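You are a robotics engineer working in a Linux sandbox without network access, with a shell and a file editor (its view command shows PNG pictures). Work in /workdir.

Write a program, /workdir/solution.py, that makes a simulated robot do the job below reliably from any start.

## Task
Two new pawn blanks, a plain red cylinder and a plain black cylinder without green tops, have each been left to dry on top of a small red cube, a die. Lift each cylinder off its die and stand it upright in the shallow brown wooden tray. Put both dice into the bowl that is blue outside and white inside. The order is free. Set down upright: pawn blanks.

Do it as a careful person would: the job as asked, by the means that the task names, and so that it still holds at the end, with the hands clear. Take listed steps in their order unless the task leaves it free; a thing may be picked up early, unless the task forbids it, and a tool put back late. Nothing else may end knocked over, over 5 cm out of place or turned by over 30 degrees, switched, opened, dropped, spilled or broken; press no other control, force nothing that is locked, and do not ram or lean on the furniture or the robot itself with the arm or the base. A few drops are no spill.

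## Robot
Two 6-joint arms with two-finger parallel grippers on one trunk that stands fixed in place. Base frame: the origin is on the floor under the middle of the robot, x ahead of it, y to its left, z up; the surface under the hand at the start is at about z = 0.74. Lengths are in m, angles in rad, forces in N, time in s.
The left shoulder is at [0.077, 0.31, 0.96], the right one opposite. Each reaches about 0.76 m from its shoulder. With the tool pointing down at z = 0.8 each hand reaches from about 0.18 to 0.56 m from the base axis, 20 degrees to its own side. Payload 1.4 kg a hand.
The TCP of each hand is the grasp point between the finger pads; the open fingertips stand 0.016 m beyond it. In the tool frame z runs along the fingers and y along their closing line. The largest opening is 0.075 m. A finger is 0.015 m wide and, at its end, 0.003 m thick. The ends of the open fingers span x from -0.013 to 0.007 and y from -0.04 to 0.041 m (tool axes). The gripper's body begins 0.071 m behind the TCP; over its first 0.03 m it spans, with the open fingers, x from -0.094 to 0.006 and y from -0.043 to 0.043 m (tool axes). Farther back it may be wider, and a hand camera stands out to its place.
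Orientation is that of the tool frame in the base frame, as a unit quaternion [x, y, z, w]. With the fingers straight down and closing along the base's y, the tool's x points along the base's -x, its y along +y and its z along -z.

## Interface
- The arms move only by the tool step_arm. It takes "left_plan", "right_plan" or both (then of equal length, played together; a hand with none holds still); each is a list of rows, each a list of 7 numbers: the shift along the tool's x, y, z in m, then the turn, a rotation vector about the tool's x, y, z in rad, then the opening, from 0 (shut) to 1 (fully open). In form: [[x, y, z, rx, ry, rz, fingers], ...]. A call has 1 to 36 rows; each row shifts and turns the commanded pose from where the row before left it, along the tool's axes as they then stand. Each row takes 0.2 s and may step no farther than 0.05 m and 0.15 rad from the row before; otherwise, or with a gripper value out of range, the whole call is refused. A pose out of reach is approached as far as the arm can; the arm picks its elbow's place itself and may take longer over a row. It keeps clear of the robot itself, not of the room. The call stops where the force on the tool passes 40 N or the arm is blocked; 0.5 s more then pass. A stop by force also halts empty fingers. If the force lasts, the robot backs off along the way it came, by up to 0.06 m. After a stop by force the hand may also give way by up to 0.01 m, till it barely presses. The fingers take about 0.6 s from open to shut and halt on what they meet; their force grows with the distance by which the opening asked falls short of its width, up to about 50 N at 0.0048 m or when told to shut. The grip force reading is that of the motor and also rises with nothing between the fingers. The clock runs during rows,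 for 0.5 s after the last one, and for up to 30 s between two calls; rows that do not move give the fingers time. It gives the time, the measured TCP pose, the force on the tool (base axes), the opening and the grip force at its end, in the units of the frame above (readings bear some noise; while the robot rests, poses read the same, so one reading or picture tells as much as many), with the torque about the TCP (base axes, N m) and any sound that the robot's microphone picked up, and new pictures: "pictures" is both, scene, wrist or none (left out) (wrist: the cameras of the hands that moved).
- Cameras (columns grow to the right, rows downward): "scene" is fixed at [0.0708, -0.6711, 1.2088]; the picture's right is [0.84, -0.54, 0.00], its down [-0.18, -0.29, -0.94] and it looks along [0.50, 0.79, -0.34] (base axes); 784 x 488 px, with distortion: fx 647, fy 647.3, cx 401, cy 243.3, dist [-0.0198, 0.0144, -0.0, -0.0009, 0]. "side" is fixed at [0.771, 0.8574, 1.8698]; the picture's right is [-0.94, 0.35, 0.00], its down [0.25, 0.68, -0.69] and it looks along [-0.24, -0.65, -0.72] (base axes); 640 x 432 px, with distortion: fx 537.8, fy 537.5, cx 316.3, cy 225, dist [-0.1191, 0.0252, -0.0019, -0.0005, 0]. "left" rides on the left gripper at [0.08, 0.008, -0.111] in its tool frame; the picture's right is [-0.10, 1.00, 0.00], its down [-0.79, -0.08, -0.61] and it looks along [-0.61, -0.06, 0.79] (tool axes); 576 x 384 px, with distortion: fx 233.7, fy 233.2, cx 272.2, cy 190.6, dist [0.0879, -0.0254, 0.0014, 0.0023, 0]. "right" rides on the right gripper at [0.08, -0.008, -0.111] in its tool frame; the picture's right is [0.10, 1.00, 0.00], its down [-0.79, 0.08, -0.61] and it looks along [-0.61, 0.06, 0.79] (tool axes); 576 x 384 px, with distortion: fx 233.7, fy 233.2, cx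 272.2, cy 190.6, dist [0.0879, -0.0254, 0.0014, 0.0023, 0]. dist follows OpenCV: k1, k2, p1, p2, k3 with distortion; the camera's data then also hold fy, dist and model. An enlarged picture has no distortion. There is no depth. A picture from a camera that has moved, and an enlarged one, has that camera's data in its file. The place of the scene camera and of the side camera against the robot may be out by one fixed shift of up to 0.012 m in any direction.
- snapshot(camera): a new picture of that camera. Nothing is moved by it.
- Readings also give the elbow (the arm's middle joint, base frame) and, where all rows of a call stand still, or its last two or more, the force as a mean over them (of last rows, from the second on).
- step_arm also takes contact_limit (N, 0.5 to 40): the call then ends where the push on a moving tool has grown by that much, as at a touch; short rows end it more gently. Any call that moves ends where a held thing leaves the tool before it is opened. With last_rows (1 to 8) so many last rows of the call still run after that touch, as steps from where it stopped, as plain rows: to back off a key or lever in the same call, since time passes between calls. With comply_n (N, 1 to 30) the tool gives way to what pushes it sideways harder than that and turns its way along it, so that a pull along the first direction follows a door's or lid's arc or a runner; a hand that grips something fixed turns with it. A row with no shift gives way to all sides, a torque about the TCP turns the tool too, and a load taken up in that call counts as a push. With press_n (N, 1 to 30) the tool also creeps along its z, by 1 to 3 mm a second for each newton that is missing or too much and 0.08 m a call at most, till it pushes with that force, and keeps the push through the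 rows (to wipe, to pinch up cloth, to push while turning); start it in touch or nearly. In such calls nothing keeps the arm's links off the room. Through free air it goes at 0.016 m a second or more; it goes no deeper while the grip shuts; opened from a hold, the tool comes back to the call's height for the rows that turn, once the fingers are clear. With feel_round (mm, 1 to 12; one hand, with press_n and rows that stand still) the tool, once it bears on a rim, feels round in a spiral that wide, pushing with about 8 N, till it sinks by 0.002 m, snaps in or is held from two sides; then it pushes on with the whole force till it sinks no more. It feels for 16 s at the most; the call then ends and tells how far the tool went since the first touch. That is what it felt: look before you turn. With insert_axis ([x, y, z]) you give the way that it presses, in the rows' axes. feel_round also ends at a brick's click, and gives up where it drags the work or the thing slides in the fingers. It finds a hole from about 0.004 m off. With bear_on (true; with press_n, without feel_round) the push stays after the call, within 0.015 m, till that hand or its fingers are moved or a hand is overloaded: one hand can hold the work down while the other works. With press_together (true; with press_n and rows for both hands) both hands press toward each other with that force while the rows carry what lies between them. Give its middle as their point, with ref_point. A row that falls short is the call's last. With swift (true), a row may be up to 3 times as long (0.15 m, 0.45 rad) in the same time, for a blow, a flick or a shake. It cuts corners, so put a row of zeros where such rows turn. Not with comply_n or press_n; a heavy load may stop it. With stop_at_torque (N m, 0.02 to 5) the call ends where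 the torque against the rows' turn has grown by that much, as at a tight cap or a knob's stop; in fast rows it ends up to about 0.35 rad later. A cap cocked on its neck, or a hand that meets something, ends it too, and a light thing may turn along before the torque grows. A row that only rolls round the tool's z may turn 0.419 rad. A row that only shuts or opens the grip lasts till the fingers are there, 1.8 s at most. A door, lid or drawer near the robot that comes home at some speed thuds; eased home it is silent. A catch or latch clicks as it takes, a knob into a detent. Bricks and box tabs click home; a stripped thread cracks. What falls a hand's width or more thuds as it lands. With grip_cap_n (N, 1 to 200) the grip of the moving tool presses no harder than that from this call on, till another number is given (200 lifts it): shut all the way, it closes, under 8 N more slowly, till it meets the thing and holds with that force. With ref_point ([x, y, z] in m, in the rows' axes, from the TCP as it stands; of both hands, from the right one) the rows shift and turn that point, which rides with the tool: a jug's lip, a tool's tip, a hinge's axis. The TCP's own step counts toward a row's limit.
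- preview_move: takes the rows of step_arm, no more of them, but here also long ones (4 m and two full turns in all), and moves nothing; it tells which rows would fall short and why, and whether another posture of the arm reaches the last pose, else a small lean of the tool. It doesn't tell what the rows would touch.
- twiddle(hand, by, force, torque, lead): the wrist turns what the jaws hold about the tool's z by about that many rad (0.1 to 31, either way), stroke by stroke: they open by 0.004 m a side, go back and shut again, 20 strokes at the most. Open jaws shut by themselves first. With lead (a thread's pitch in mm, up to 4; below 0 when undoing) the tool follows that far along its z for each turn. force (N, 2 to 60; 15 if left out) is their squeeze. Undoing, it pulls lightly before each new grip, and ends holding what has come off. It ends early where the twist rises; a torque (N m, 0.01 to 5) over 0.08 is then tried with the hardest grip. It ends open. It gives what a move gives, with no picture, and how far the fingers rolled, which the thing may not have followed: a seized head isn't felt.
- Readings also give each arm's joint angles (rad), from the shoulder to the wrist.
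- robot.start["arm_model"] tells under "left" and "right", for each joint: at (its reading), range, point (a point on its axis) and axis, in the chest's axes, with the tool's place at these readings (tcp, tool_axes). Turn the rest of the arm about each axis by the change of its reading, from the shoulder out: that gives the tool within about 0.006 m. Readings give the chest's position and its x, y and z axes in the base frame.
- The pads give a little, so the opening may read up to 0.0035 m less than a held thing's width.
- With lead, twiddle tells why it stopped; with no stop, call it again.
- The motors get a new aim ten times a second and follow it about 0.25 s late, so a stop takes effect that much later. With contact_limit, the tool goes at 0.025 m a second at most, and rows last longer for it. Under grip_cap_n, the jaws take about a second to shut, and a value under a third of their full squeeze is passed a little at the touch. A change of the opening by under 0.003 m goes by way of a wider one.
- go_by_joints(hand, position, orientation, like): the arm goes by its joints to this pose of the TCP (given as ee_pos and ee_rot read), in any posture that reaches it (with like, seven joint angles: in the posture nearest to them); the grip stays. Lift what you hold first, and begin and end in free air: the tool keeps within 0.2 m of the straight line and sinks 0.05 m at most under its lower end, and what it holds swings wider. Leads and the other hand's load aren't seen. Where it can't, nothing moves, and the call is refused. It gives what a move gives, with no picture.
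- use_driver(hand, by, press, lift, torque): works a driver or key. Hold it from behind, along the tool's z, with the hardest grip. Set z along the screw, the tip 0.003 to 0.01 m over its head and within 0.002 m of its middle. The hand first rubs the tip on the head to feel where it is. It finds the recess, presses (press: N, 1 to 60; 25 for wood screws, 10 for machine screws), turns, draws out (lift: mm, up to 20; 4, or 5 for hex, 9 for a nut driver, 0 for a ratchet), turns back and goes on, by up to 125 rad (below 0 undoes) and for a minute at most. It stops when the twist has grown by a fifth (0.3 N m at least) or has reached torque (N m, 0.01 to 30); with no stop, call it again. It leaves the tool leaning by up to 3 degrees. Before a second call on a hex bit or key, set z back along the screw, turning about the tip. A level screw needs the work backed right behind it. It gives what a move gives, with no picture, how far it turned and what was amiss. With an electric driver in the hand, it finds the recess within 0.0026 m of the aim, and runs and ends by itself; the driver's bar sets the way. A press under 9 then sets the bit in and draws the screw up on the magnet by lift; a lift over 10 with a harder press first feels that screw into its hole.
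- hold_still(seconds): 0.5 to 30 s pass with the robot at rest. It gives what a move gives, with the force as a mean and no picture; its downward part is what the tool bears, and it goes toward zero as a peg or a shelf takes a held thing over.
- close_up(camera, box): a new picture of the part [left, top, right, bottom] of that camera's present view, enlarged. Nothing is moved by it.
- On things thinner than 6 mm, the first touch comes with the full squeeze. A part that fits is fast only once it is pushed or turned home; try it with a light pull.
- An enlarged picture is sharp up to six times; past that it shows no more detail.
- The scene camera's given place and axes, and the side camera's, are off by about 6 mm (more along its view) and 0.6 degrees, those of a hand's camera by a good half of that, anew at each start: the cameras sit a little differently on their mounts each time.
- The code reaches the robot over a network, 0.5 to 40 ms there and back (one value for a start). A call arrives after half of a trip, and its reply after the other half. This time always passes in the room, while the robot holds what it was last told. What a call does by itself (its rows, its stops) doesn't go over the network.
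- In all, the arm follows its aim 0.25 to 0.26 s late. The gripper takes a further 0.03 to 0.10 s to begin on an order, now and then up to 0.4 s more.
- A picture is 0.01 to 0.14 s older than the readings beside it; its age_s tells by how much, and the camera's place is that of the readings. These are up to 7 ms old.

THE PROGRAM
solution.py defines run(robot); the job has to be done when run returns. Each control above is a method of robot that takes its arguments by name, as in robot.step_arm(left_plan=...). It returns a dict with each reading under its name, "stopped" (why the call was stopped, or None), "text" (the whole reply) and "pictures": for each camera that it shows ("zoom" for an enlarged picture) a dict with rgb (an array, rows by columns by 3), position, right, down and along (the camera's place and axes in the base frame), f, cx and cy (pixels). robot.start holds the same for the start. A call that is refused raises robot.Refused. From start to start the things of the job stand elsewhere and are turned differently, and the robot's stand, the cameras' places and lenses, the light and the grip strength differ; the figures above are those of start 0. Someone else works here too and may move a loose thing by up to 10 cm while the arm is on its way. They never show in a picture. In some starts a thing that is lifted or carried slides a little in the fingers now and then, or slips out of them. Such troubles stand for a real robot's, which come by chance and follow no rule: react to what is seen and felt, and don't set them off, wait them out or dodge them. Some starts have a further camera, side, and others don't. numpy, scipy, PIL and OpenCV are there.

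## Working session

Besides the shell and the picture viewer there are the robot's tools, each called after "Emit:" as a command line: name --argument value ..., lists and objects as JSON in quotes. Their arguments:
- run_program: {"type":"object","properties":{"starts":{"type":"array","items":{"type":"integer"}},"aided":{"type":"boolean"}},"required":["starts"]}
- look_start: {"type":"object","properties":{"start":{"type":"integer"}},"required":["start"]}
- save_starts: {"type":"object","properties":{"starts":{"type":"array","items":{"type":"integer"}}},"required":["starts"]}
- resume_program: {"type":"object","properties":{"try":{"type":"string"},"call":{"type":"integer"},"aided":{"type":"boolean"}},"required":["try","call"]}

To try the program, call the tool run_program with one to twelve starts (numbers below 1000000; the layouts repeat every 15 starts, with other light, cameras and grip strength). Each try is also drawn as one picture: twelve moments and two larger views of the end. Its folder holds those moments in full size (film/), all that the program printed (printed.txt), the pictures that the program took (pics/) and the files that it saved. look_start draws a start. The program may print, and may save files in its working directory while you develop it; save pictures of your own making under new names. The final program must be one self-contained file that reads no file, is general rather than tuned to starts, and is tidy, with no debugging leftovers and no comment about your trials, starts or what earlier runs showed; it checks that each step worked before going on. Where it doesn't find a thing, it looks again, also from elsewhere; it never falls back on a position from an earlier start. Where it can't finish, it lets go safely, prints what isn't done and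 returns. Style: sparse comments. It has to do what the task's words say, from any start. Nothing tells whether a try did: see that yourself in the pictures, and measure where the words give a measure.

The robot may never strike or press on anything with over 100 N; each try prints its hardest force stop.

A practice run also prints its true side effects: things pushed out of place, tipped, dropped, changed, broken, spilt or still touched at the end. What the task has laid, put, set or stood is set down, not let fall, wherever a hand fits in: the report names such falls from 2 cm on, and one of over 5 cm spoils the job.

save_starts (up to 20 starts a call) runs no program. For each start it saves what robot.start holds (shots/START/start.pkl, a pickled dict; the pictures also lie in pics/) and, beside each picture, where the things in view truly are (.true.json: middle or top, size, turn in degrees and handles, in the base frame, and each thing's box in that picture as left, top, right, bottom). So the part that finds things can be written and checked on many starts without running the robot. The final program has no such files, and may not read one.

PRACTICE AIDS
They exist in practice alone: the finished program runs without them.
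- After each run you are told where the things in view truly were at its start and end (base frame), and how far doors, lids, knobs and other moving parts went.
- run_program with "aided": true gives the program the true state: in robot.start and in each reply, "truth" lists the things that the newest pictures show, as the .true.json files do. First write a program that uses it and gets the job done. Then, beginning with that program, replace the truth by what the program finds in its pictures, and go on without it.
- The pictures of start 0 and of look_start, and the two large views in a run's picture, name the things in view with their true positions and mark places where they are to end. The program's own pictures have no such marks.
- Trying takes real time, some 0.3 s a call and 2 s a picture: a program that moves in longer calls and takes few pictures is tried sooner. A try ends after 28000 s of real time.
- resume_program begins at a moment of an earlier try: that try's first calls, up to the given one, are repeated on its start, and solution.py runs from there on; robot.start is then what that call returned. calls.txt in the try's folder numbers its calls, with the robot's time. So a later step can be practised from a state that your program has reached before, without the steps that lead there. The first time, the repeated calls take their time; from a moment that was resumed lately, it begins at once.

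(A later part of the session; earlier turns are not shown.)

View /workdir/runs/024_start111/film.png

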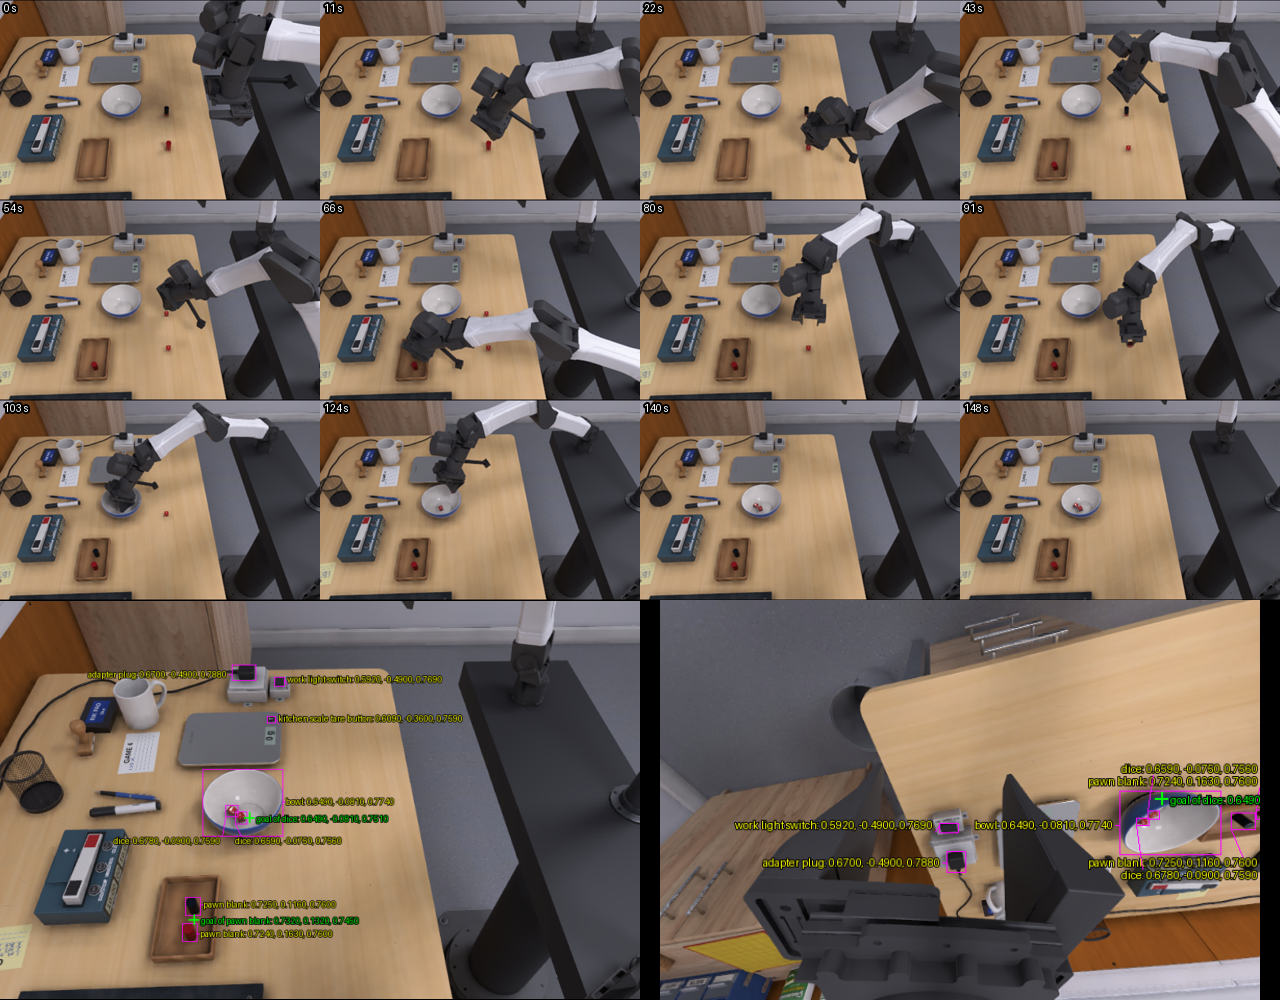

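View /workdir/runs/024_start105/film.png

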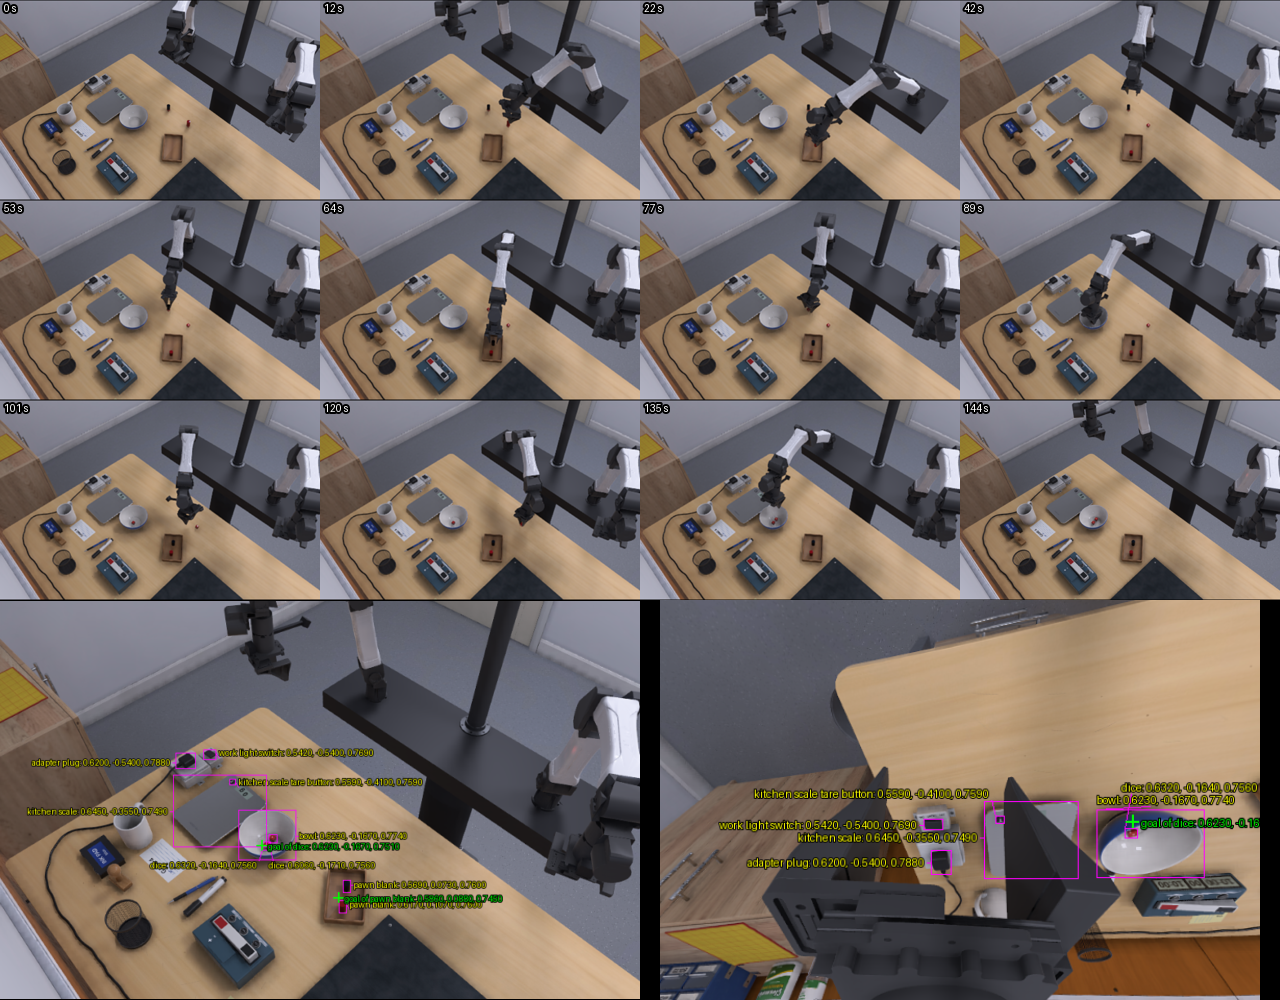

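Emit:
run_program --starts '[112,113,114,2109,3456,7782,15001,48213,90127,250004,611118,999999]'

```text
start 112: the program ran to its end; ended at 133 s after 139 calls; force stops 0; side effects: none; picture: runs/025_start112/film.png
truly, at the start (base frame, m): pawn blank middle [0.38, 0.05, 0.771], turned -90.0 degrees; piece tray top [0.501, 0.09, 0.745], turned -140.0 degrees; pawn blank middle [0.38, -0.1, 0.771], turned -90.0 degrees; dice middle [0.38, 0.05, 0.748], turned -90.0 degrees; bowl middle [0.6, -0.134, 0.774], turned 109.0 degrees; dice middle [0.38, -0.1, 0.748], turned -90.0 degrees; piece tray middle [0.501, 0.09, 0.751], turned -140.0 degrees
truly, at the end (base frame, m): pawn blank middle [0.53, 0.108, 0.76], turned -88.0 degrees; piece tray top [0.501, 0.09, 0.745], turned -140.0 degrees; pawn blank middle [0.48, 0.074, 0.76], turned -80.0 degrees; dice middle [0.584, -0.139, 0.756], turned -73.0 degrees; bowl middle [0.6, -0.134, 0.774], turned 109.0 degrees; dice middle [0.609, -0.129, 0.756], turned -74.0 degrees; work light switch middle [0.492, -0.54, 0.769], turned to 10.0 degrees (shut -10.0, open 10.0); kitchen scale tare button middle [0.509, -0.41, 0.759], slid to -0.0 (shut 0.0, open 0.002); adapter plug middle [0.57, -0.54, 0.788], turned 90.0 degrees; chess rook middle [0.605, 0.498, 0.795], turned -91.0 degrees; chess pawn middle [0.604, 0.529, 0.793], turned -98.0 degrees; chess knight middle [0.632, 0.497, 0.798], turned -60.0 degrees; chess pawn middle [0.628, 0.528, 0.793], turned -140.0 degrees; kitchen scale middle [0.595, -0.355, 0.749], turned -90.0 degrees; chess bishop middle [0.657, 0.5, 0.798], turned -4.0 degrees; chess pawn middle [0.657, 0.529, 0.793], turned -35.0 degrees
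truly, parts that move: work light switch turns from -10 (shut) to 10 (open) degrees: 10 at the start, 10 to 10 on the way, 10 at the end; kitchen scale tare button slides from 0 (shut) to 2 (open) mm: -0 at the start, -0 to -0 on the way, -0 at the end; clock start key slides from 0 (shut) to 2 (open) mm: -0 at the start, -0 to -0 on the way, -0 at the end; clock minutes key slides from 0 (shut) to 2 (open) mm: -0 at the start, -0 to -0 on the way, -0 at the end; clock clear key slides from 0 (shut) to 2 (open) mm: -0 at the start, -0 to -0 on the way, -0 at the end; clock rocker turns from -6 (shut) to 6 (open) degrees: 6 at the start, 6 to 6 on the way, 6 at the end; clock battery lid turns from 0 (shut) to 110 (open) degrees: -0 at the start, -0 to -0 on the way, -0 at the end
Both pawn blanks stand in the tray and both dice lie in the bowl.

start 113: the program ran to its end; ended at 134 s after 138 calls; force stops 0; side effects: none; picture: runs/025_start113/film.png
truly, at the start (base frame, m): pawn blank middle [0.43, 0.1, 0.771], turned -90.0 degrees; piece tray top [0.643, 0.046, 0.745], turned -15.0 degrees; pawn blank middle [0.43, -0.05, 0.771], turned -90.0 degrees; dice middle [0.43, 0.1, 0.748], turned -90.0 degrees; bowl middle [0.577, -0.123, 0.774], turned -3.0 degrees; dice middle [0.43, -0.05, 0.748], turned -90.0 degrees; kitchen scale tare button middle [0.559, -0.36, 0.759], slid to -0.0 (shut 0.0, open 0.002); chess rook middle [0.655, 0.548, 0.795], turned -91.0 degrees
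truly, at the end (base frame, m): pawn blank middle [0.619, 0.052, 0.76], turned -85.0 degrees; piece tray top [0.644, 0.046, 0.745], turned -15.0 degrees; pawn blank middle [0.683, 0.036, 0.76], turned -70.0 degrees; dice middle [0.586, -0.122, 0.756], turned -163.0 degrees; bowl middle [0.577, -0.123, 0.774], turned -3.0 degrees; dice middle [0.556, -0.131, 0.756], turned -71.0 degrees; work light switch middle [0.542, -0.49, 0.769], turned to 10.0 degrees (shut -10.0, open 10.0); kitchen scale tare button middle [0.559, -0.36, 0.759], slid to -0.0 (shut 0.0, open 0.002); adapter plug middle [0.62, -0.49, 0.788], turned 90.0 degrees; chess rook middle [0.655, 0.548, 0.795], turned -91.0 degrees; chess pawn middle [0.654, 0.579, 0.793], turned -98.0 degrees; chess knight middle [0.682, 0.547, 0.798], turned -60.0 degrees; chess pawn middle [0.678, 0.578, 0.793], turned -140.0 degrees
truly, parts that move: kitchen scale tare button slides from 0 (shut) to 2 (open) mm: -0 at the start, -0 to -0 on the way, -0 at the end; work light switch turns from -10 (shut) to 10 (open) degrees: 10 at the start, 10 to 10 on the way, 10 at the end; clock start key slides from 0 (shut) to 2 (open) mm: -0 at the start, -0 to -0 on the way, -0 at the end; clock minutes key slides from 0 (shut) to 2 (open) mm: -0 at the start, -0 to -0 on the way, -0 at the end; clock clear key slides from 0 (shut) to 2 (open) mm: -0 at the start, -0 to -0 on the way, -0 at the end; clock rocker turns from -6 (shut) to 6 (open) degrees: 6 at the start, 6 to 6 on the way, 6 at the end; clock battery lid turns from 0 (shut) to 110 (open) degrees: -0 at the start, -0 to -0 on the way, -0 at the end
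Both pawn blanks stand in the tray and both dice lie in the bowl.

start 114: the program ran to its end; ended at 136 s after 134 calls; force stops 0; side effects: none; picture: runs/025_start114/film.png
truly, at the start (base frame, m): pawn blank middle [0.48, 0.15, 0.771], turned -90.0 degrees; piece tray top [0.634, 0.13, 0.745], turned -179.0 degrees; pawn blank middle [0.48, 0.0, 0.771], turned -90.0 degrees; dice middle [0.48, 0.15, 0.748], turned -90.0 degrees; bowl middle [0.682, -0.045, 0.774], turned -157.0 degrees; dice middle [0.48, 0.0, 0.748], turned -90.0 degrees; piece tray middle [0.634, 0.13, 0.751], turned -179.0 degrees
truly, at the end (base frame, m): pawn blank middle [0.609, 0.128, 0.76], turned -88.0 degrees; piece tray top [0.634, 0.13, 0.745], turned -179.0 degrees; pawn blank middle [0.668, 0.128, 0.76], turned -55.0 degrees; dice middle [0.691, -0.045, 0.756], turned -175.0 degrees; bowl middle [0.682, -0.045, 0.774], turned -157.0 degrees; dice middle [0.696, -0.039, 0.772], turned -67.0 degrees; work light switch middle [0.592, -0.44, 0.769], turned to 10.0 degrees (shut -10.0, open 10.0); kitchen scale tare button middle [0.609, -0.31, 0.759], slid to -0.0 (shut 0.0, open 0.002); adapter plug middle [0.67, -0.44, 0.788], turned 90.0 degrees
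truly, parts that move: work light switch turns from -10 (shut) to 10 (open) degrees: 10 at the start, 10 to 10 on the way, 10 at the end; kitchen scale tare button slides from 0 (shut) to 2 (open) mm: -0 at the start, -0 to -0 on the way, -0 at the end; clock start key slides from 0 (shut) to 2 (open) mm: -0 at the start, -0 to -0 on the way, -0 at the end; clock minutes key slides from 0 (shut) to 2 (open) mm: -0 at the start, -0 to -0 on the way, -0 at the end; clock clear key slides from 0 (shut) to 2 (open) mm: -0 at the start, -0 to -0 on the way, -0 at the end; clock rocker turns from -6 (shut) to 6 (open) degrees: 6 at the start, 6 to 6 on the way, 6 at the end; clock battery lid turns from 0 (shut) to 110 (open) degrees: -0 at the start, -0 to -0 on the way, -0 at the end; top desk pedestal drawer slides from 0 (shut) to 455 (open) mm: 0 at the start, 0 to 0 on the way, 0 at the end
Both pawn blanks stand in the tray and both dice lie in the bowl.

start 2109: the program ran to its end; ended at 141 s after 137 calls; force stops 0; side effects: none; picture: runs/025_start2109/film.png
truly, at the start (base frame, m): pawn blank middle [0.48, 0.15, 0.771], turned -90.0 degrees; piece tray top [0.634, 0.13, 0.745], turned -179.0 degrees; pawn blank middle [0.48, 0.0, 0.771], turned -90.0 degrees; dice middle [0.48, 0.15, 0.748], turned -90.0 degrees; bowl middle [0.682, -0.045, 0.774], turned -157.0 degrees; dice middle [0.48, 0.0, 0.748], turned -90.0 degrees
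truly, at the end (base frame, m): pawn blank middle [0.61, 0.127, 0.76], turned -88.0 degrees; piece tray top [0.634, 0.13, 0.745], turned -179.0 degrees; pawn blank middle [0.684, 0.13, 0.76], turned -55.0 degrees; dice middle [0.69, -0.044, 0.756], turned -157.0 degrees; bowl middle [0.682, -0.045, 0.774], turned -157.0 degrees; dice middle [0.706, -0.038, 0.758], turned -68.0 degrees; work light switch middle [0.592, -0.44, 0.769], turned to 10.0 degrees (shut -10.0, open 10.0); kitchen scale tare button middle [0.609, -0.31, 0.759], slid to -0.0 (shut 0.0, open 0.002); adapter plug middle [0.67, -0.44, 0.788], turned 90.0 degrees
truly, parts that move: work light switch turns from -10 (shut) to 10 (open) degrees: 10 at the start, 10 to 10 on the way, 10 at the end; kitchen scale tare button slides from 0 (shut) to 2 (open) mm: -0 at the start, -0 to -0 on the way, -0 at the end; clock start key slides from 0 (shut) to 2 (open) mm: -0 at the start, -0 to -0 on the way, -0 at the end; clock minutes key slides from 0 (shut) to 2 (open) mm: -0 at the start, -0 to -0 on the way, -0 at the end; clock clear key slides from 0 (shut) to 2 (open) mm: -0 at the start, -0 to -0 on the way, -0 at the end; clock rocker turns from -6 (shut) to 6 (open) degrees: 6 at the start, 6 to 6 on the way, 6 at the end; clock battery lid turns from 0 (shut) to 110 (open) degrees: -0 at the start, -0 to -0 on the way, -0 at the end; top desk pedestal drawer slides from 0 (shut) to 455 (open) mm: 0 at the start, 0 to 0 on the way, 0 at the end
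Both pawn blanks stand in the tray and both dice lie in the bowl.

start 3456: the program ran to its end; ended at 148 s after 139 calls; force stops 0; side effects: none; picture: runs/025_start3456/film.png
truly, at the start (base frame, m): pawn blank middle [0.48, 0.1, 0.771], turned -90.0 degrees; piece tray top [0.731, 0.132, 0.745], turned 91.0 degrees; pawn blank middle [0.48, -0.05, 0.771], turned -90.0 degrees; dice middle [0.48, 0.1, 0.748], turned -90.0 degrees; bowl middle [0.649, -0.081, 0.774], turned -173.0 degrees; dice middle [0.48, -0.05, 0.748], turned -90.0 degrees
truly, at the end (base frame, m): pawn blank middle [0.738, 0.149, 0.76], turned -77.0 degrees; piece tray top [0.732, 0.132, 0.745], turned 91.0 degrees; pawn blank middle [0.724, 0.099, 0.76], turned -68.0 degrees; dice middle [0.658, -0.078, 0.756], turned -157.0 degrees; bowl middle [0.649, -0.081, 0.774], turned -173.0 degrees; dice middle [0.63, -0.09, 0.756], turned -68.0 degrees; work light switch middle [0.592, -0.49, 0.769], turned to 10.0 degrees (shut -10.0, open 10.0); adapter plug middle [0.67, -0.49, 0.788], turned 90.0 degrees
truly, parts that move: work light switch turns from -10 (shut) to 10 (open) degrees: 10 at the start, 10 to 10 on the way, 10 at the end; kitchen scale tare button slides from 0 (shut) to 2 (open) mm: -0 at the start, -0 to -0 on the way, -0 at the end; clock start key slides from 0 (shut) to 2 (open) mm: -0 at the start, -0 to -0 on the way, -0 at the end; clock minutes key slides from 0 (shut) to 2 (open) mm: -0 at the start, -0 to -0 on the way, -0 at the end; clock clear key slides from 0 (shut) to 2 (open) mm: -0 at the start, -0 to -0 on the way, -0 at the end; clock rocker turns from -6 (shut) to 6 (open) degrees: 6 at the start, 6 to 6 on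 the way, 6 at the end; clock battery lid turns from 0 (shut) to 110 (open) degrees: -0 at the start, -0 to -0 on the way, -0 at the end; top desk pedestal drawer slides from 0 (shut) to 455 (open) mm: 0 at the start, 0 to 0 on the way, 0 at the end
Both pawn blanks stand in the tray and both dice lie in the bowl.

start 7782: the program ran to its end; ended at 140 s after 135 calls; force stops 0; side effects: none; picture: runs/025_start7782/film.png
truly, at the start (base frame, m): pawn blank middle [0.48, 0.1, 0.771], turned -90.0 degrees; piece tray top [0.674, 0.148, 0.745], turned 43.0 degrees; pawn blank middle [0.48, -0.05, 0.771], turned -90.0 degrees; dice middle [0.48, 0.1, 0.748], turned -90.0 degrees; bowl middle [0.658, -0.094, 0.774], turned 27.0 degrees; dice middle [0.48, -0.05, 0.748], turned -90.0 degrees
truly, at the end (base frame, m): pawn blank middle [0.669, 0.135, 0.76], turned -94.0 degrees; piece tray top [0.675, 0.148, 0.745], turned 43.0 degrees; pawn blank middle [0.704, 0.167, 0.76], turned -90.0 degrees; dice middle [0.677, -0.085, 0.756], turned -163.0 degrees; bowl middle [0.658, -0.094, 0.774], turned 27.0 degrees; dice middle [0.685, -0.104, 0.759], turned 172.0 degrees; work light switch middle [0.592, -0.49, 0.769], turned to 10.0 degrees (shut -10.0, open 10.0); kitchen scale tare button middle [0.609, -0.36, 0.759], slid to -0.0 (shut 0.0, open 0.002); adapter plug middle [0.67, -0.49, 0.788], turned 90.0 degrees
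truly, parts that move: work light switch turns from -10 (shut) to 10 (open) degrees: 10 at the start, 10 to 10 on the way, 10 at the end; kitchen scale tare button slides from 0 (shut) to 2 (open) mm: -0 at the start, -0 to -0 on the way, -0 at the end; clock start key slides from 0 (shut) to 2 (open) mm: -0 at the start, -0 to -0 on the way, -0 at the end; clock minutes key slides from 0 (shut) to 2 (open) mm: -0 at the start, -0 to -0 on the way, -0 at the end; clock clear key slides from 0 (shut) to 2 (open) mm: -0 at the start, -0 to -0 on the way, -0 at the end; clock rocker turns from -6 (shut) to 6 (open) degrees: 6 at the start, 6 to 6 on the way, 6 at the end; clock battery lid turns from 0 (shut) to 110 (open) degrees: -0 at the start, -0 to -0 on the way, -0 at the end; top desk pedestal drawer slides from 0 (shut) to 455 (open) mm: 0 at the start, 0 to 0 on the way, 0 at the end
Both pawn blanks stand in the tray and both dice lie in the bowl.

start 15001: the program ran to its end; ended at 131 s after 140 calls; force stops 0; side effects: none; picture: runs/025_start15001/film.png
truly, at the start (base frame, m): pawn blank middle [0.38, 0.1, 0.771], turned -90.0 degrees; piece tray top [0.518, 0.158, 0.745], turned 138.0 degrees; pawn blank middle [0.38, -0.05, 0.771], turned -90.0 degrees; dice middle [0.38, 0.1, 0.748], turned -90.0 degrees; bowl middle [0.51, -0.065, 0.774], turned -8.0 degrees; dice middle [0.38, -0.05, 0.748], turned -90.0 degrees; piece tray middle [0.518, 0.158, 0.751], turned 138.0 degrees; kitchen scale tare button middle [0.509, -0.36, 0.759], slid to -0.0 (shut 0.0, open 0.002)
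truly, at the end (base frame, m): pawn blank middle [0.545, 0.136, 0.76], turned -76.0 degrees; piece tray top [0.518, 0.158, 0.745], turned 137.0 degrees; pawn blank middle [0.498, 0.181, 0.76], turned -73.0 degrees; dice middle [0.514, -0.071, 0.756], turned -129.0 degrees; bowl middle [0.51, -0.065, 0.774], turned -8.0 degrees; dice middle [0.52, -0.049, 0.756], turned -41.0 degrees; work light switch middle [0.492, -0.49, 0.769], turned to 10.0 degrees (shut -10.0, open 10.0); kitchen scale tare button middle [0.509, -0.36, 0.759], slid to -0.0 (shut 0.0, open 0.002); adapter plug middle [0.57, -0.49, 0.788], turned 90.0 degrees; chess rook middle [0.604, 0.548, 0.795], turned -91.0 degrees; chess pawn middle [0.604, 0.579, 0.793], turned -98.0 degrees; chess knight middle [0.632, 0.547, 0.798], turned -60.0 degrees; chess pawn middle [0.628, 0.579, 0.793], turned -140.0 degrees; kitchen scale middle [0.595, -0.305, 0.749], turned -90.0 degrees; chess bishop middle [0.657, 0.55, 0.798], turned -4.0 degrees; chess pawn middle [0.656, 0.579, 0.793], turned -35.0 degrees
truly, parts that move: kitchen scale tare button slides from 0 (shut) to 2 (open) mm: -0 at the start, -0 to -0 on the way, -0 at the end; work light switch turns from -10 (shut) to 10 (open) degrees: 10 at the start, 10 to 10 on the way, 10 at the end; clock start key slides from 0 (shut) to 2 (open) mm: -0 at the start, -0 to -0 on the way, -0 at the end; clock minutes key slides from 0 (shut) to 2 (open) mm: -0 at the start, -0 to -0 on the way, -0 at the end; clock clear key slides from 0 (shut) to 2 (open) mm: -0 at the start, -0 to -0 on the way, -0 at the end; clock rocker turns from -6 (shut) to 6 (open) degrees: 6 at the start, 6 to 6 on the way, 6 at the end; clock battery lid turns from 0 (shut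) to 110 (open) degrees: -0 at the start, -0 to -0 on the way, -0 at the end
Both pawn blanks stand in the tray and both dice lie in the bowl.

start 48213: the program ran to its end; ended at 145 s after 151 calls; force stops 0; side effects: none; picture: runs/025_start48213/film.png
truly, at the start (base frame, m): pawn blank middle [0.43, 0.05, 0.771], turned -90.0 degrees; piece tray top [0.623, 0.118, 0.745], turned -173.0 degrees; pawn blank middle [0.43, -0.1, 0.771], turned -90.0 degrees; dice middle [0.43, 0.05, 0.748], turned -90.0 degrees; bowl middle [0.576, -0.149, 0.774], turned 59.0 degrees; dice middle [0.43, -0.1, 0.748], turned -90.0 degrees; piece tray middle [0.623, 0.118, 0.751], turned -173.0 degrees; kitchen scale tare button middle [0.559, -0.41, 0.759], slid to -0.0 (shut 0.0, open 0.002)
truly, at the end (base frame, m): pawn blank middle [0.663, 0.121, 0.76], turned -72.0 degrees; piece tray top [0.623, 0.118, 0.745], turned -173.0 degrees; pawn blank middle [0.599, 0.113, 0.76], turned -47.0 degrees; dice middle [0.553, -0.157, 0.757], turned -73.0 degrees; bowl middle [0.576, -0.149, 0.774], turned 59.0 degrees; dice middle [0.579, -0.149, 0.756], turned -73.0 degrees; work light switch middle [0.542, -0.54, 0.769], turned to 10.0 degrees (shut -10.0, open 10.0); kitchen scale tare button middle [0.559, -0.41, 0.759], slid to -0.0 (shut 0.0, open 0.002); adapter plug middle [0.62, -0.54, 0.788], turned 90.0 degrees; chess rook middle [0.655, 0.498, 0.795], turned -91.0 degrees; chess pawn middle [0.654, 0.529, 0.793], turned -98.0 degrees; chess knight middle [0.682, 0.497, 0.798], turned -60.0 degrees; chess pawn middle [0.678, 0.528, 0.793], turned -140.0 degrees; kitchen scale middle [0.645, -0.355, 0.749], turned -90.0 degrees
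truly, parts that move: kitchen scale tare button slides from 0 (shut) to 2 (open) mm: -0 at the start, -0 to -0 on the way, -0 at the end; work light switch turns from -10 (shut) to 10 (open) degrees: 10 at the start, 10 to 10 on the way, 10 at the end; clock start key slides from 0 (shut) to 2 (open) mm: -0 at the start, -0 to -0 on the way, -0 at the end; clock minutes key slides from 0 (shut) to 2 (open) mm: -0 at the start, -0 to -0 on the way, -0 at the end; clock clear key slides from 0 (shut) to 2 (open) mm: -0 at the start, -0 to -0 on the way, -0 at the end; clock rocker turns from -6 (shut) to 6 (open) degrees: 6 at the start, 6 to 6 on the way, 6 at the end; clock battery lid turns from 0 (shut) to 110 (open) degrees: -0 at the start, -0 to -0 on the way, -0 at the end
Trying again: the die is not where it was.
Both pawn blanks stand in the tray and both dice lie in the bowl.

start 90127: the program ran to its end; ended at 155 s after 146 calls; force stops 0; side effects: none; picture: runs/025_start90127/film.png
truly, at the start (base frame, m): pawn blank middle [0.38, 0.05, 0.771], turned -90.0 degrees; piece tray top [0.501, 0.09, 0.745], turned -140.0 degrees; pawn blank middle [0.38, -0.1, 0.771], turned -90.0 degrees; dice middle [0.38, 0.05, 0.748], turned -90.0 degrees; bowl middle [0.6, -0.134, 0.774], turned 109.0 degrees; dice middle [0.38, -0.1, 0.748], turned -90.0 degrees; piece tray middle [0.501, 0.09, 0.751], turned -140.0 degrees; kitchen scale tare button middle [0.509, -0.41, 0.759], slid to -0.0 (shut 0.0, open 0.002)
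truly, at the end (base frame, m): pawn blank middle [0.498, 0.078, 0.76], turned -79.0 degrees; piece tray top [0.501, 0.09, 0.745], turned -140.0 degrees; pawn blank middle [0.529, 0.115, 0.76], turned -79.0 degrees; dice middle [0.606, -0.135, 0.756], turned -73.0 degrees; bowl middle [0.6, -0.134, 0.774], turned 109.0 degrees; dice middle [0.584, -0.14, 0.756], turned -70.0 degrees; work light switch middle [0.492, -0.54, 0.769], turned to 10.0 degrees (shut -10.0, open 10.0); kitchen scale tare button middle [0.509, -0.41, 0.759], slid to -0.0 (shut 0.0, open 0.002); adapter plug middle [0.57, -0.54, 0.788], turned 90.0 degrees; chess rook middle [0.605, 0.498, 0.795], turned -91.0 degrees; chess knight middle [0.632, 0.497, 0.798], turned -60.0 degrees; kitchen scale middle [0.595, -0.355, 0.749], turned -90.0 degrees; chess bishop middle [0.657, 0.5, 0.798], turned -4.0 degrees; chess pawn middle [0.601, 0.67, 0.793], turned -52.0 degrees; chess rook middle [0.596, 0.698, 0.795], turned -90.0 degrees; chess king middle [0.685, 0.499, 0.803], turned -48.0 degrees
truly, parts that move: kitchen scale tare button slides from 0 (shut) to 2 (open) mm: -0 at the start, -0 to -0 on the way, -0 at the end; work light switch turns from -10 (shut) to 10 (open) degrees: 10 at the start, 10 to 10 on the way, 10 at the end; clock start key slides from 0 (shut) to 2 (open) mm: -0 at the start, -0 to -0 on the way, -0 at the end; clock minutes key slides from 0 (shut) to 2 (open) mm: -0 at the start, -0 to -0 on the way, -0 at the end; clock clear key slides from 0 (shut) to 2 (open) mm: -0 at the start, -0 to -0 on the way, -0 at the end; clock rocker turns from -6 (shut) to 6 (open) degrees: 6 at the start, 6 to 6 on the way, 6 at the end; clock battery lid turns from 0 (shut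) to 110 (open) degrees: -0 at the start, -0 to -0 on the way, -0 at the end
Both pawn blanks stand in the tray and both dice lie in the bowl.

start 250004: the program ran to its end; ended at 126 s after 137 calls; force stops 0; side effects: none; picture: runs/025_start250004/film.png
truly, at the start (base frame, m): pawn blank middle [0.43, 0.05, 0.771], turned -90.0 degrees; piece tray top [0.535, 0.054, 0.745], turned 106.0 degrees; pawn blank middle [0.43, -0.1, 0.771], turned -90.0 degrees; dice middle [0.43, 0.05, 0.748], turned -90.0 degrees; bowl middle [0.562, -0.158, 0.774], turned 64.0 degrees; dice middle [0.43, -0.1, 0.748], turned -90.0 degrees; piece tray middle [0.535, 0.054, 0.751], turned 106.0 degrees
truly, at the end (base frame, m): pawn blank middle [0.549, 0.021, 0.76], turned -100.0 degrees; piece tray top [0.535, 0.054, 0.745], turned 106.0 degrees; pawn blank middle [0.53, 0.084, 0.76], turned -93.0 degrees; dice middle [0.547, -0.164, 0.756], turned -75.0 degrees; bowl middle [0.562, -0.158, 0.774], turned 64.0 degrees; dice middle [0.571, -0.157, 0.756], turned -75.0 degrees; work light switch middle [0.542, -0.54, 0.769], turned to 10.0 degrees (shut -10.0, open 10.0); kitchen scale tare button middle [0.559, -0.41, 0.759], slid to -0.0 (shut 0.0, open 0.002); adapter plug middle [0.62, -0.54, 0.788], turned 90.0 degrees; kitchen scale middle [0.645, -0.355, 0.749], turned -90.0 degrees
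truly, parts that move: work light switch turns from -10 (shut) to 10 (open) degrees: 10 at the start, 10 to 10 on the way, 10 at the end; kitchen scale tare button slides from 0 (shut) to 2 (open) mm: -0 at the start, -0 to -0 on the way, -0 at the end; clock start key slides from 0 (shut) to 2 (open) mm: -0 at the start, -0 to -0 on the way, -0 at the end; clock minutes key slides from 0 (shut) to 2 (open) mm: -0 at the start, -0 to -0 on the way, -0 at the end; clock clear key slides from 0 (shut) to 2 (open) mm: -0 at the start, -0 to -0 on the way, -0 at the end; clock rocker turns from -6 (shut) to 6 (open) degrees: 6 at the start, 6 to 6 on the way, 6 at the end; clock battery lid turns from 0 (shut) to 110 (open) degrees: -0 at the start, -0 to -0 on the way, -0 at the end
Both pawn blanks stand in the tray and both dice lie in the bowl.

start 611118: the program ran to its end; ended at 142 s after 142 calls; force stops 0; side effects: none; picture: runs/025_start611118/film.png
truly, at the start (base frame, m): pawn blank middle [0.43, 0.05, 0.771], turned -90.0 degrees; piece tray top [0.623, 0.118, 0.745], turned -173.0 degrees; pawn blank middle [0.43, -0.1, 0.771], turned -90.0 degrees; dice middle [0.43, 0.05, 0.748], turned -90.0 degrees; bowl middle [0.576, -0.149, 0.774], turned 59.0 degrees; dice middle [0.43, -0.1, 0.748], turned -90.0 degrees; piece tray middle [0.623, 0.118, 0.751], turned -173.0 degrees
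truly, at the end (base frame, m): pawn blank middle [0.661, 0.12, 0.76], turned -72.0 degrees; piece tray top [0.623, 0.118, 0.745], turned -173.0 degrees; pawn blank middle [0.598, 0.111, 0.76], turned -61.0 degrees; dice middle [0.579, -0.147, 0.756], turned -164.0 degrees; bowl middle [0.576, -0.149, 0.774], turned 59.0 degrees; dice middle [0.555, -0.156, 0.756], turned -73.0 degrees; work light switch middle [0.542, -0.54, 0.769], turned to 10.0 degrees (shut -10.0, open 10.0); kitchen scale tare button middle [0.559, -0.41, 0.759], slid to -0.0 (shut 0.0, open 0.002); adapter plug middle [0.62, -0.54, 0.788], turned 90.0 degrees; chess rook middle [0.654, 0.498, 0.795], turned -91.0 degrees; chess pawn middle [0.654, 0.529, 0.793], turned -98.0 degrees; chess knight middle [0.682, 0.497, 0.798], turned -60.0 degrees; chess pawn middle [0.678, 0.529, 0.793], turned -140.0 degrees; kitchen scale middle [0.645, -0.355, 0.749], turned -90.0 degrees
truly, parts that move: kitchen scale tare button slides from 0 (shut) to 2 (open) mm: -0 at the start, -0 to -0 on the way, -0 at the end; work light switch turns from -10 (shut) to 10 (open) degrees: 10 at the start, 10 to 10 on the way, 10 at the end; clock start key slides from 0 (shut) to 2 (open) mm: -0 at the start, -0 to -0 on the way, -0 at the end; clock minutes key slides from 0 (shut) to 2 (open) mm: -0 at the start, -0 to -0 on the way, -0 at the end; clock clear key slides from 0 (shut) to 2 (open) mm: -0 at the start, -0 to -0 on the way, -0 at the end; clock rocker turns from -6 (shut) to 6 (open) degrees: 6 at the start, 6 to 6 on the way, 6 at the end; clock battery lid turns from 0 (shut) to 110 (open) degrees: -0 at the start, -0 to -0 on the way, -0 at the end
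Both pawn blanks stand in the tray and both dice lie in the bowl.

start 999999: the program ran to its end; ended at 137 s after 139 calls; force stops 0; side effects: none; picture: runs/025_start999999/film.png
truly, at the start (base frame, m): pawn blank middle [0.48, 0.15, 0.771], turned -90.0 degrees; piece tray top [0.634, 0.13, 0.745], turned -179.0 degrees; pawn blank middle [0.48, 0.0, 0.771], turned -90.0 degrees; dice middle [0.48, 0.15, 0.748], turned -90.0 degrees; bowl middle [0.682, -0.045, 0.774], turned -157.0 degrees; dice middle [0.48, 0.0, 0.748], turned -90.0 degrees; piece tray middle [0.634, 0.13, 0.751], turned -179.0 degrees
truly, at the end (base frame, m): pawn blank middle [0.609, 0.128, 0.76], turned -88.0 degrees; piece tray top [0.634, 0.13, 0.745], turned -179.0 degrees; pawn blank middle [0.67, 0.129, 0.76], turned -56.0 degrees; dice middle [0.683, -0.044, 0.756], turned -156.0 degrees; bowl middle [0.682, -0.045, 0.774], turned -157.0 degrees; dice middle [0.702, -0.037, 0.756], turned 15.0 degrees; work light switch middle [0.592, -0.44, 0.769], turned to 10.0 degrees (shut -10.0, open 10.0); kitchen scale tare button middle [0.609, -0.31, 0.759], slid to -0.0 (shut 0.0, open 0.002); adapter plug middle [0.67, -0.44, 0.788], turned 90.0 degrees
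truly, parts that move: work light switch turns from -10 (shut) to 10 (open) degrees: 10 at the start, 10 to 10 on the way, 10 at the end; kitchen scale tare button slides from 0 (shut) to 2 (open) mm: -0 at the start, -0 to -0 on the way, -0 at the end; clock start key slides from 0 (shut) to 2 (open) mm: -0 at the start, -0 to -0 on the way, -0 at the end; clock minutes key slides from 0 (shut) to 2 (open) mm: -0 at the start, -0 to -0 on the way, -0 at the end; clock clear key slides from 0 (shut) to 2 (open) mm: -0 at the start, -0 to -0 on the way, -0 at the end; clock rocker turns from -6 (shut) to 6 (open) degrees: 6 at the start, 6 to 6 on the way, 6 at the end; clock battery lid turns from 0 (shut) to 110 (open) degrees: -0 at the start, -0 to -0 on the way, -0 at the end; top desk pedestal drawer slides from 0 (shut) to 455 (open) mm: 0 at the start, 0 to 0 on the way, 0 at the end
Both pawn blanks stand in the tray and both dice lie in the bowl.
```

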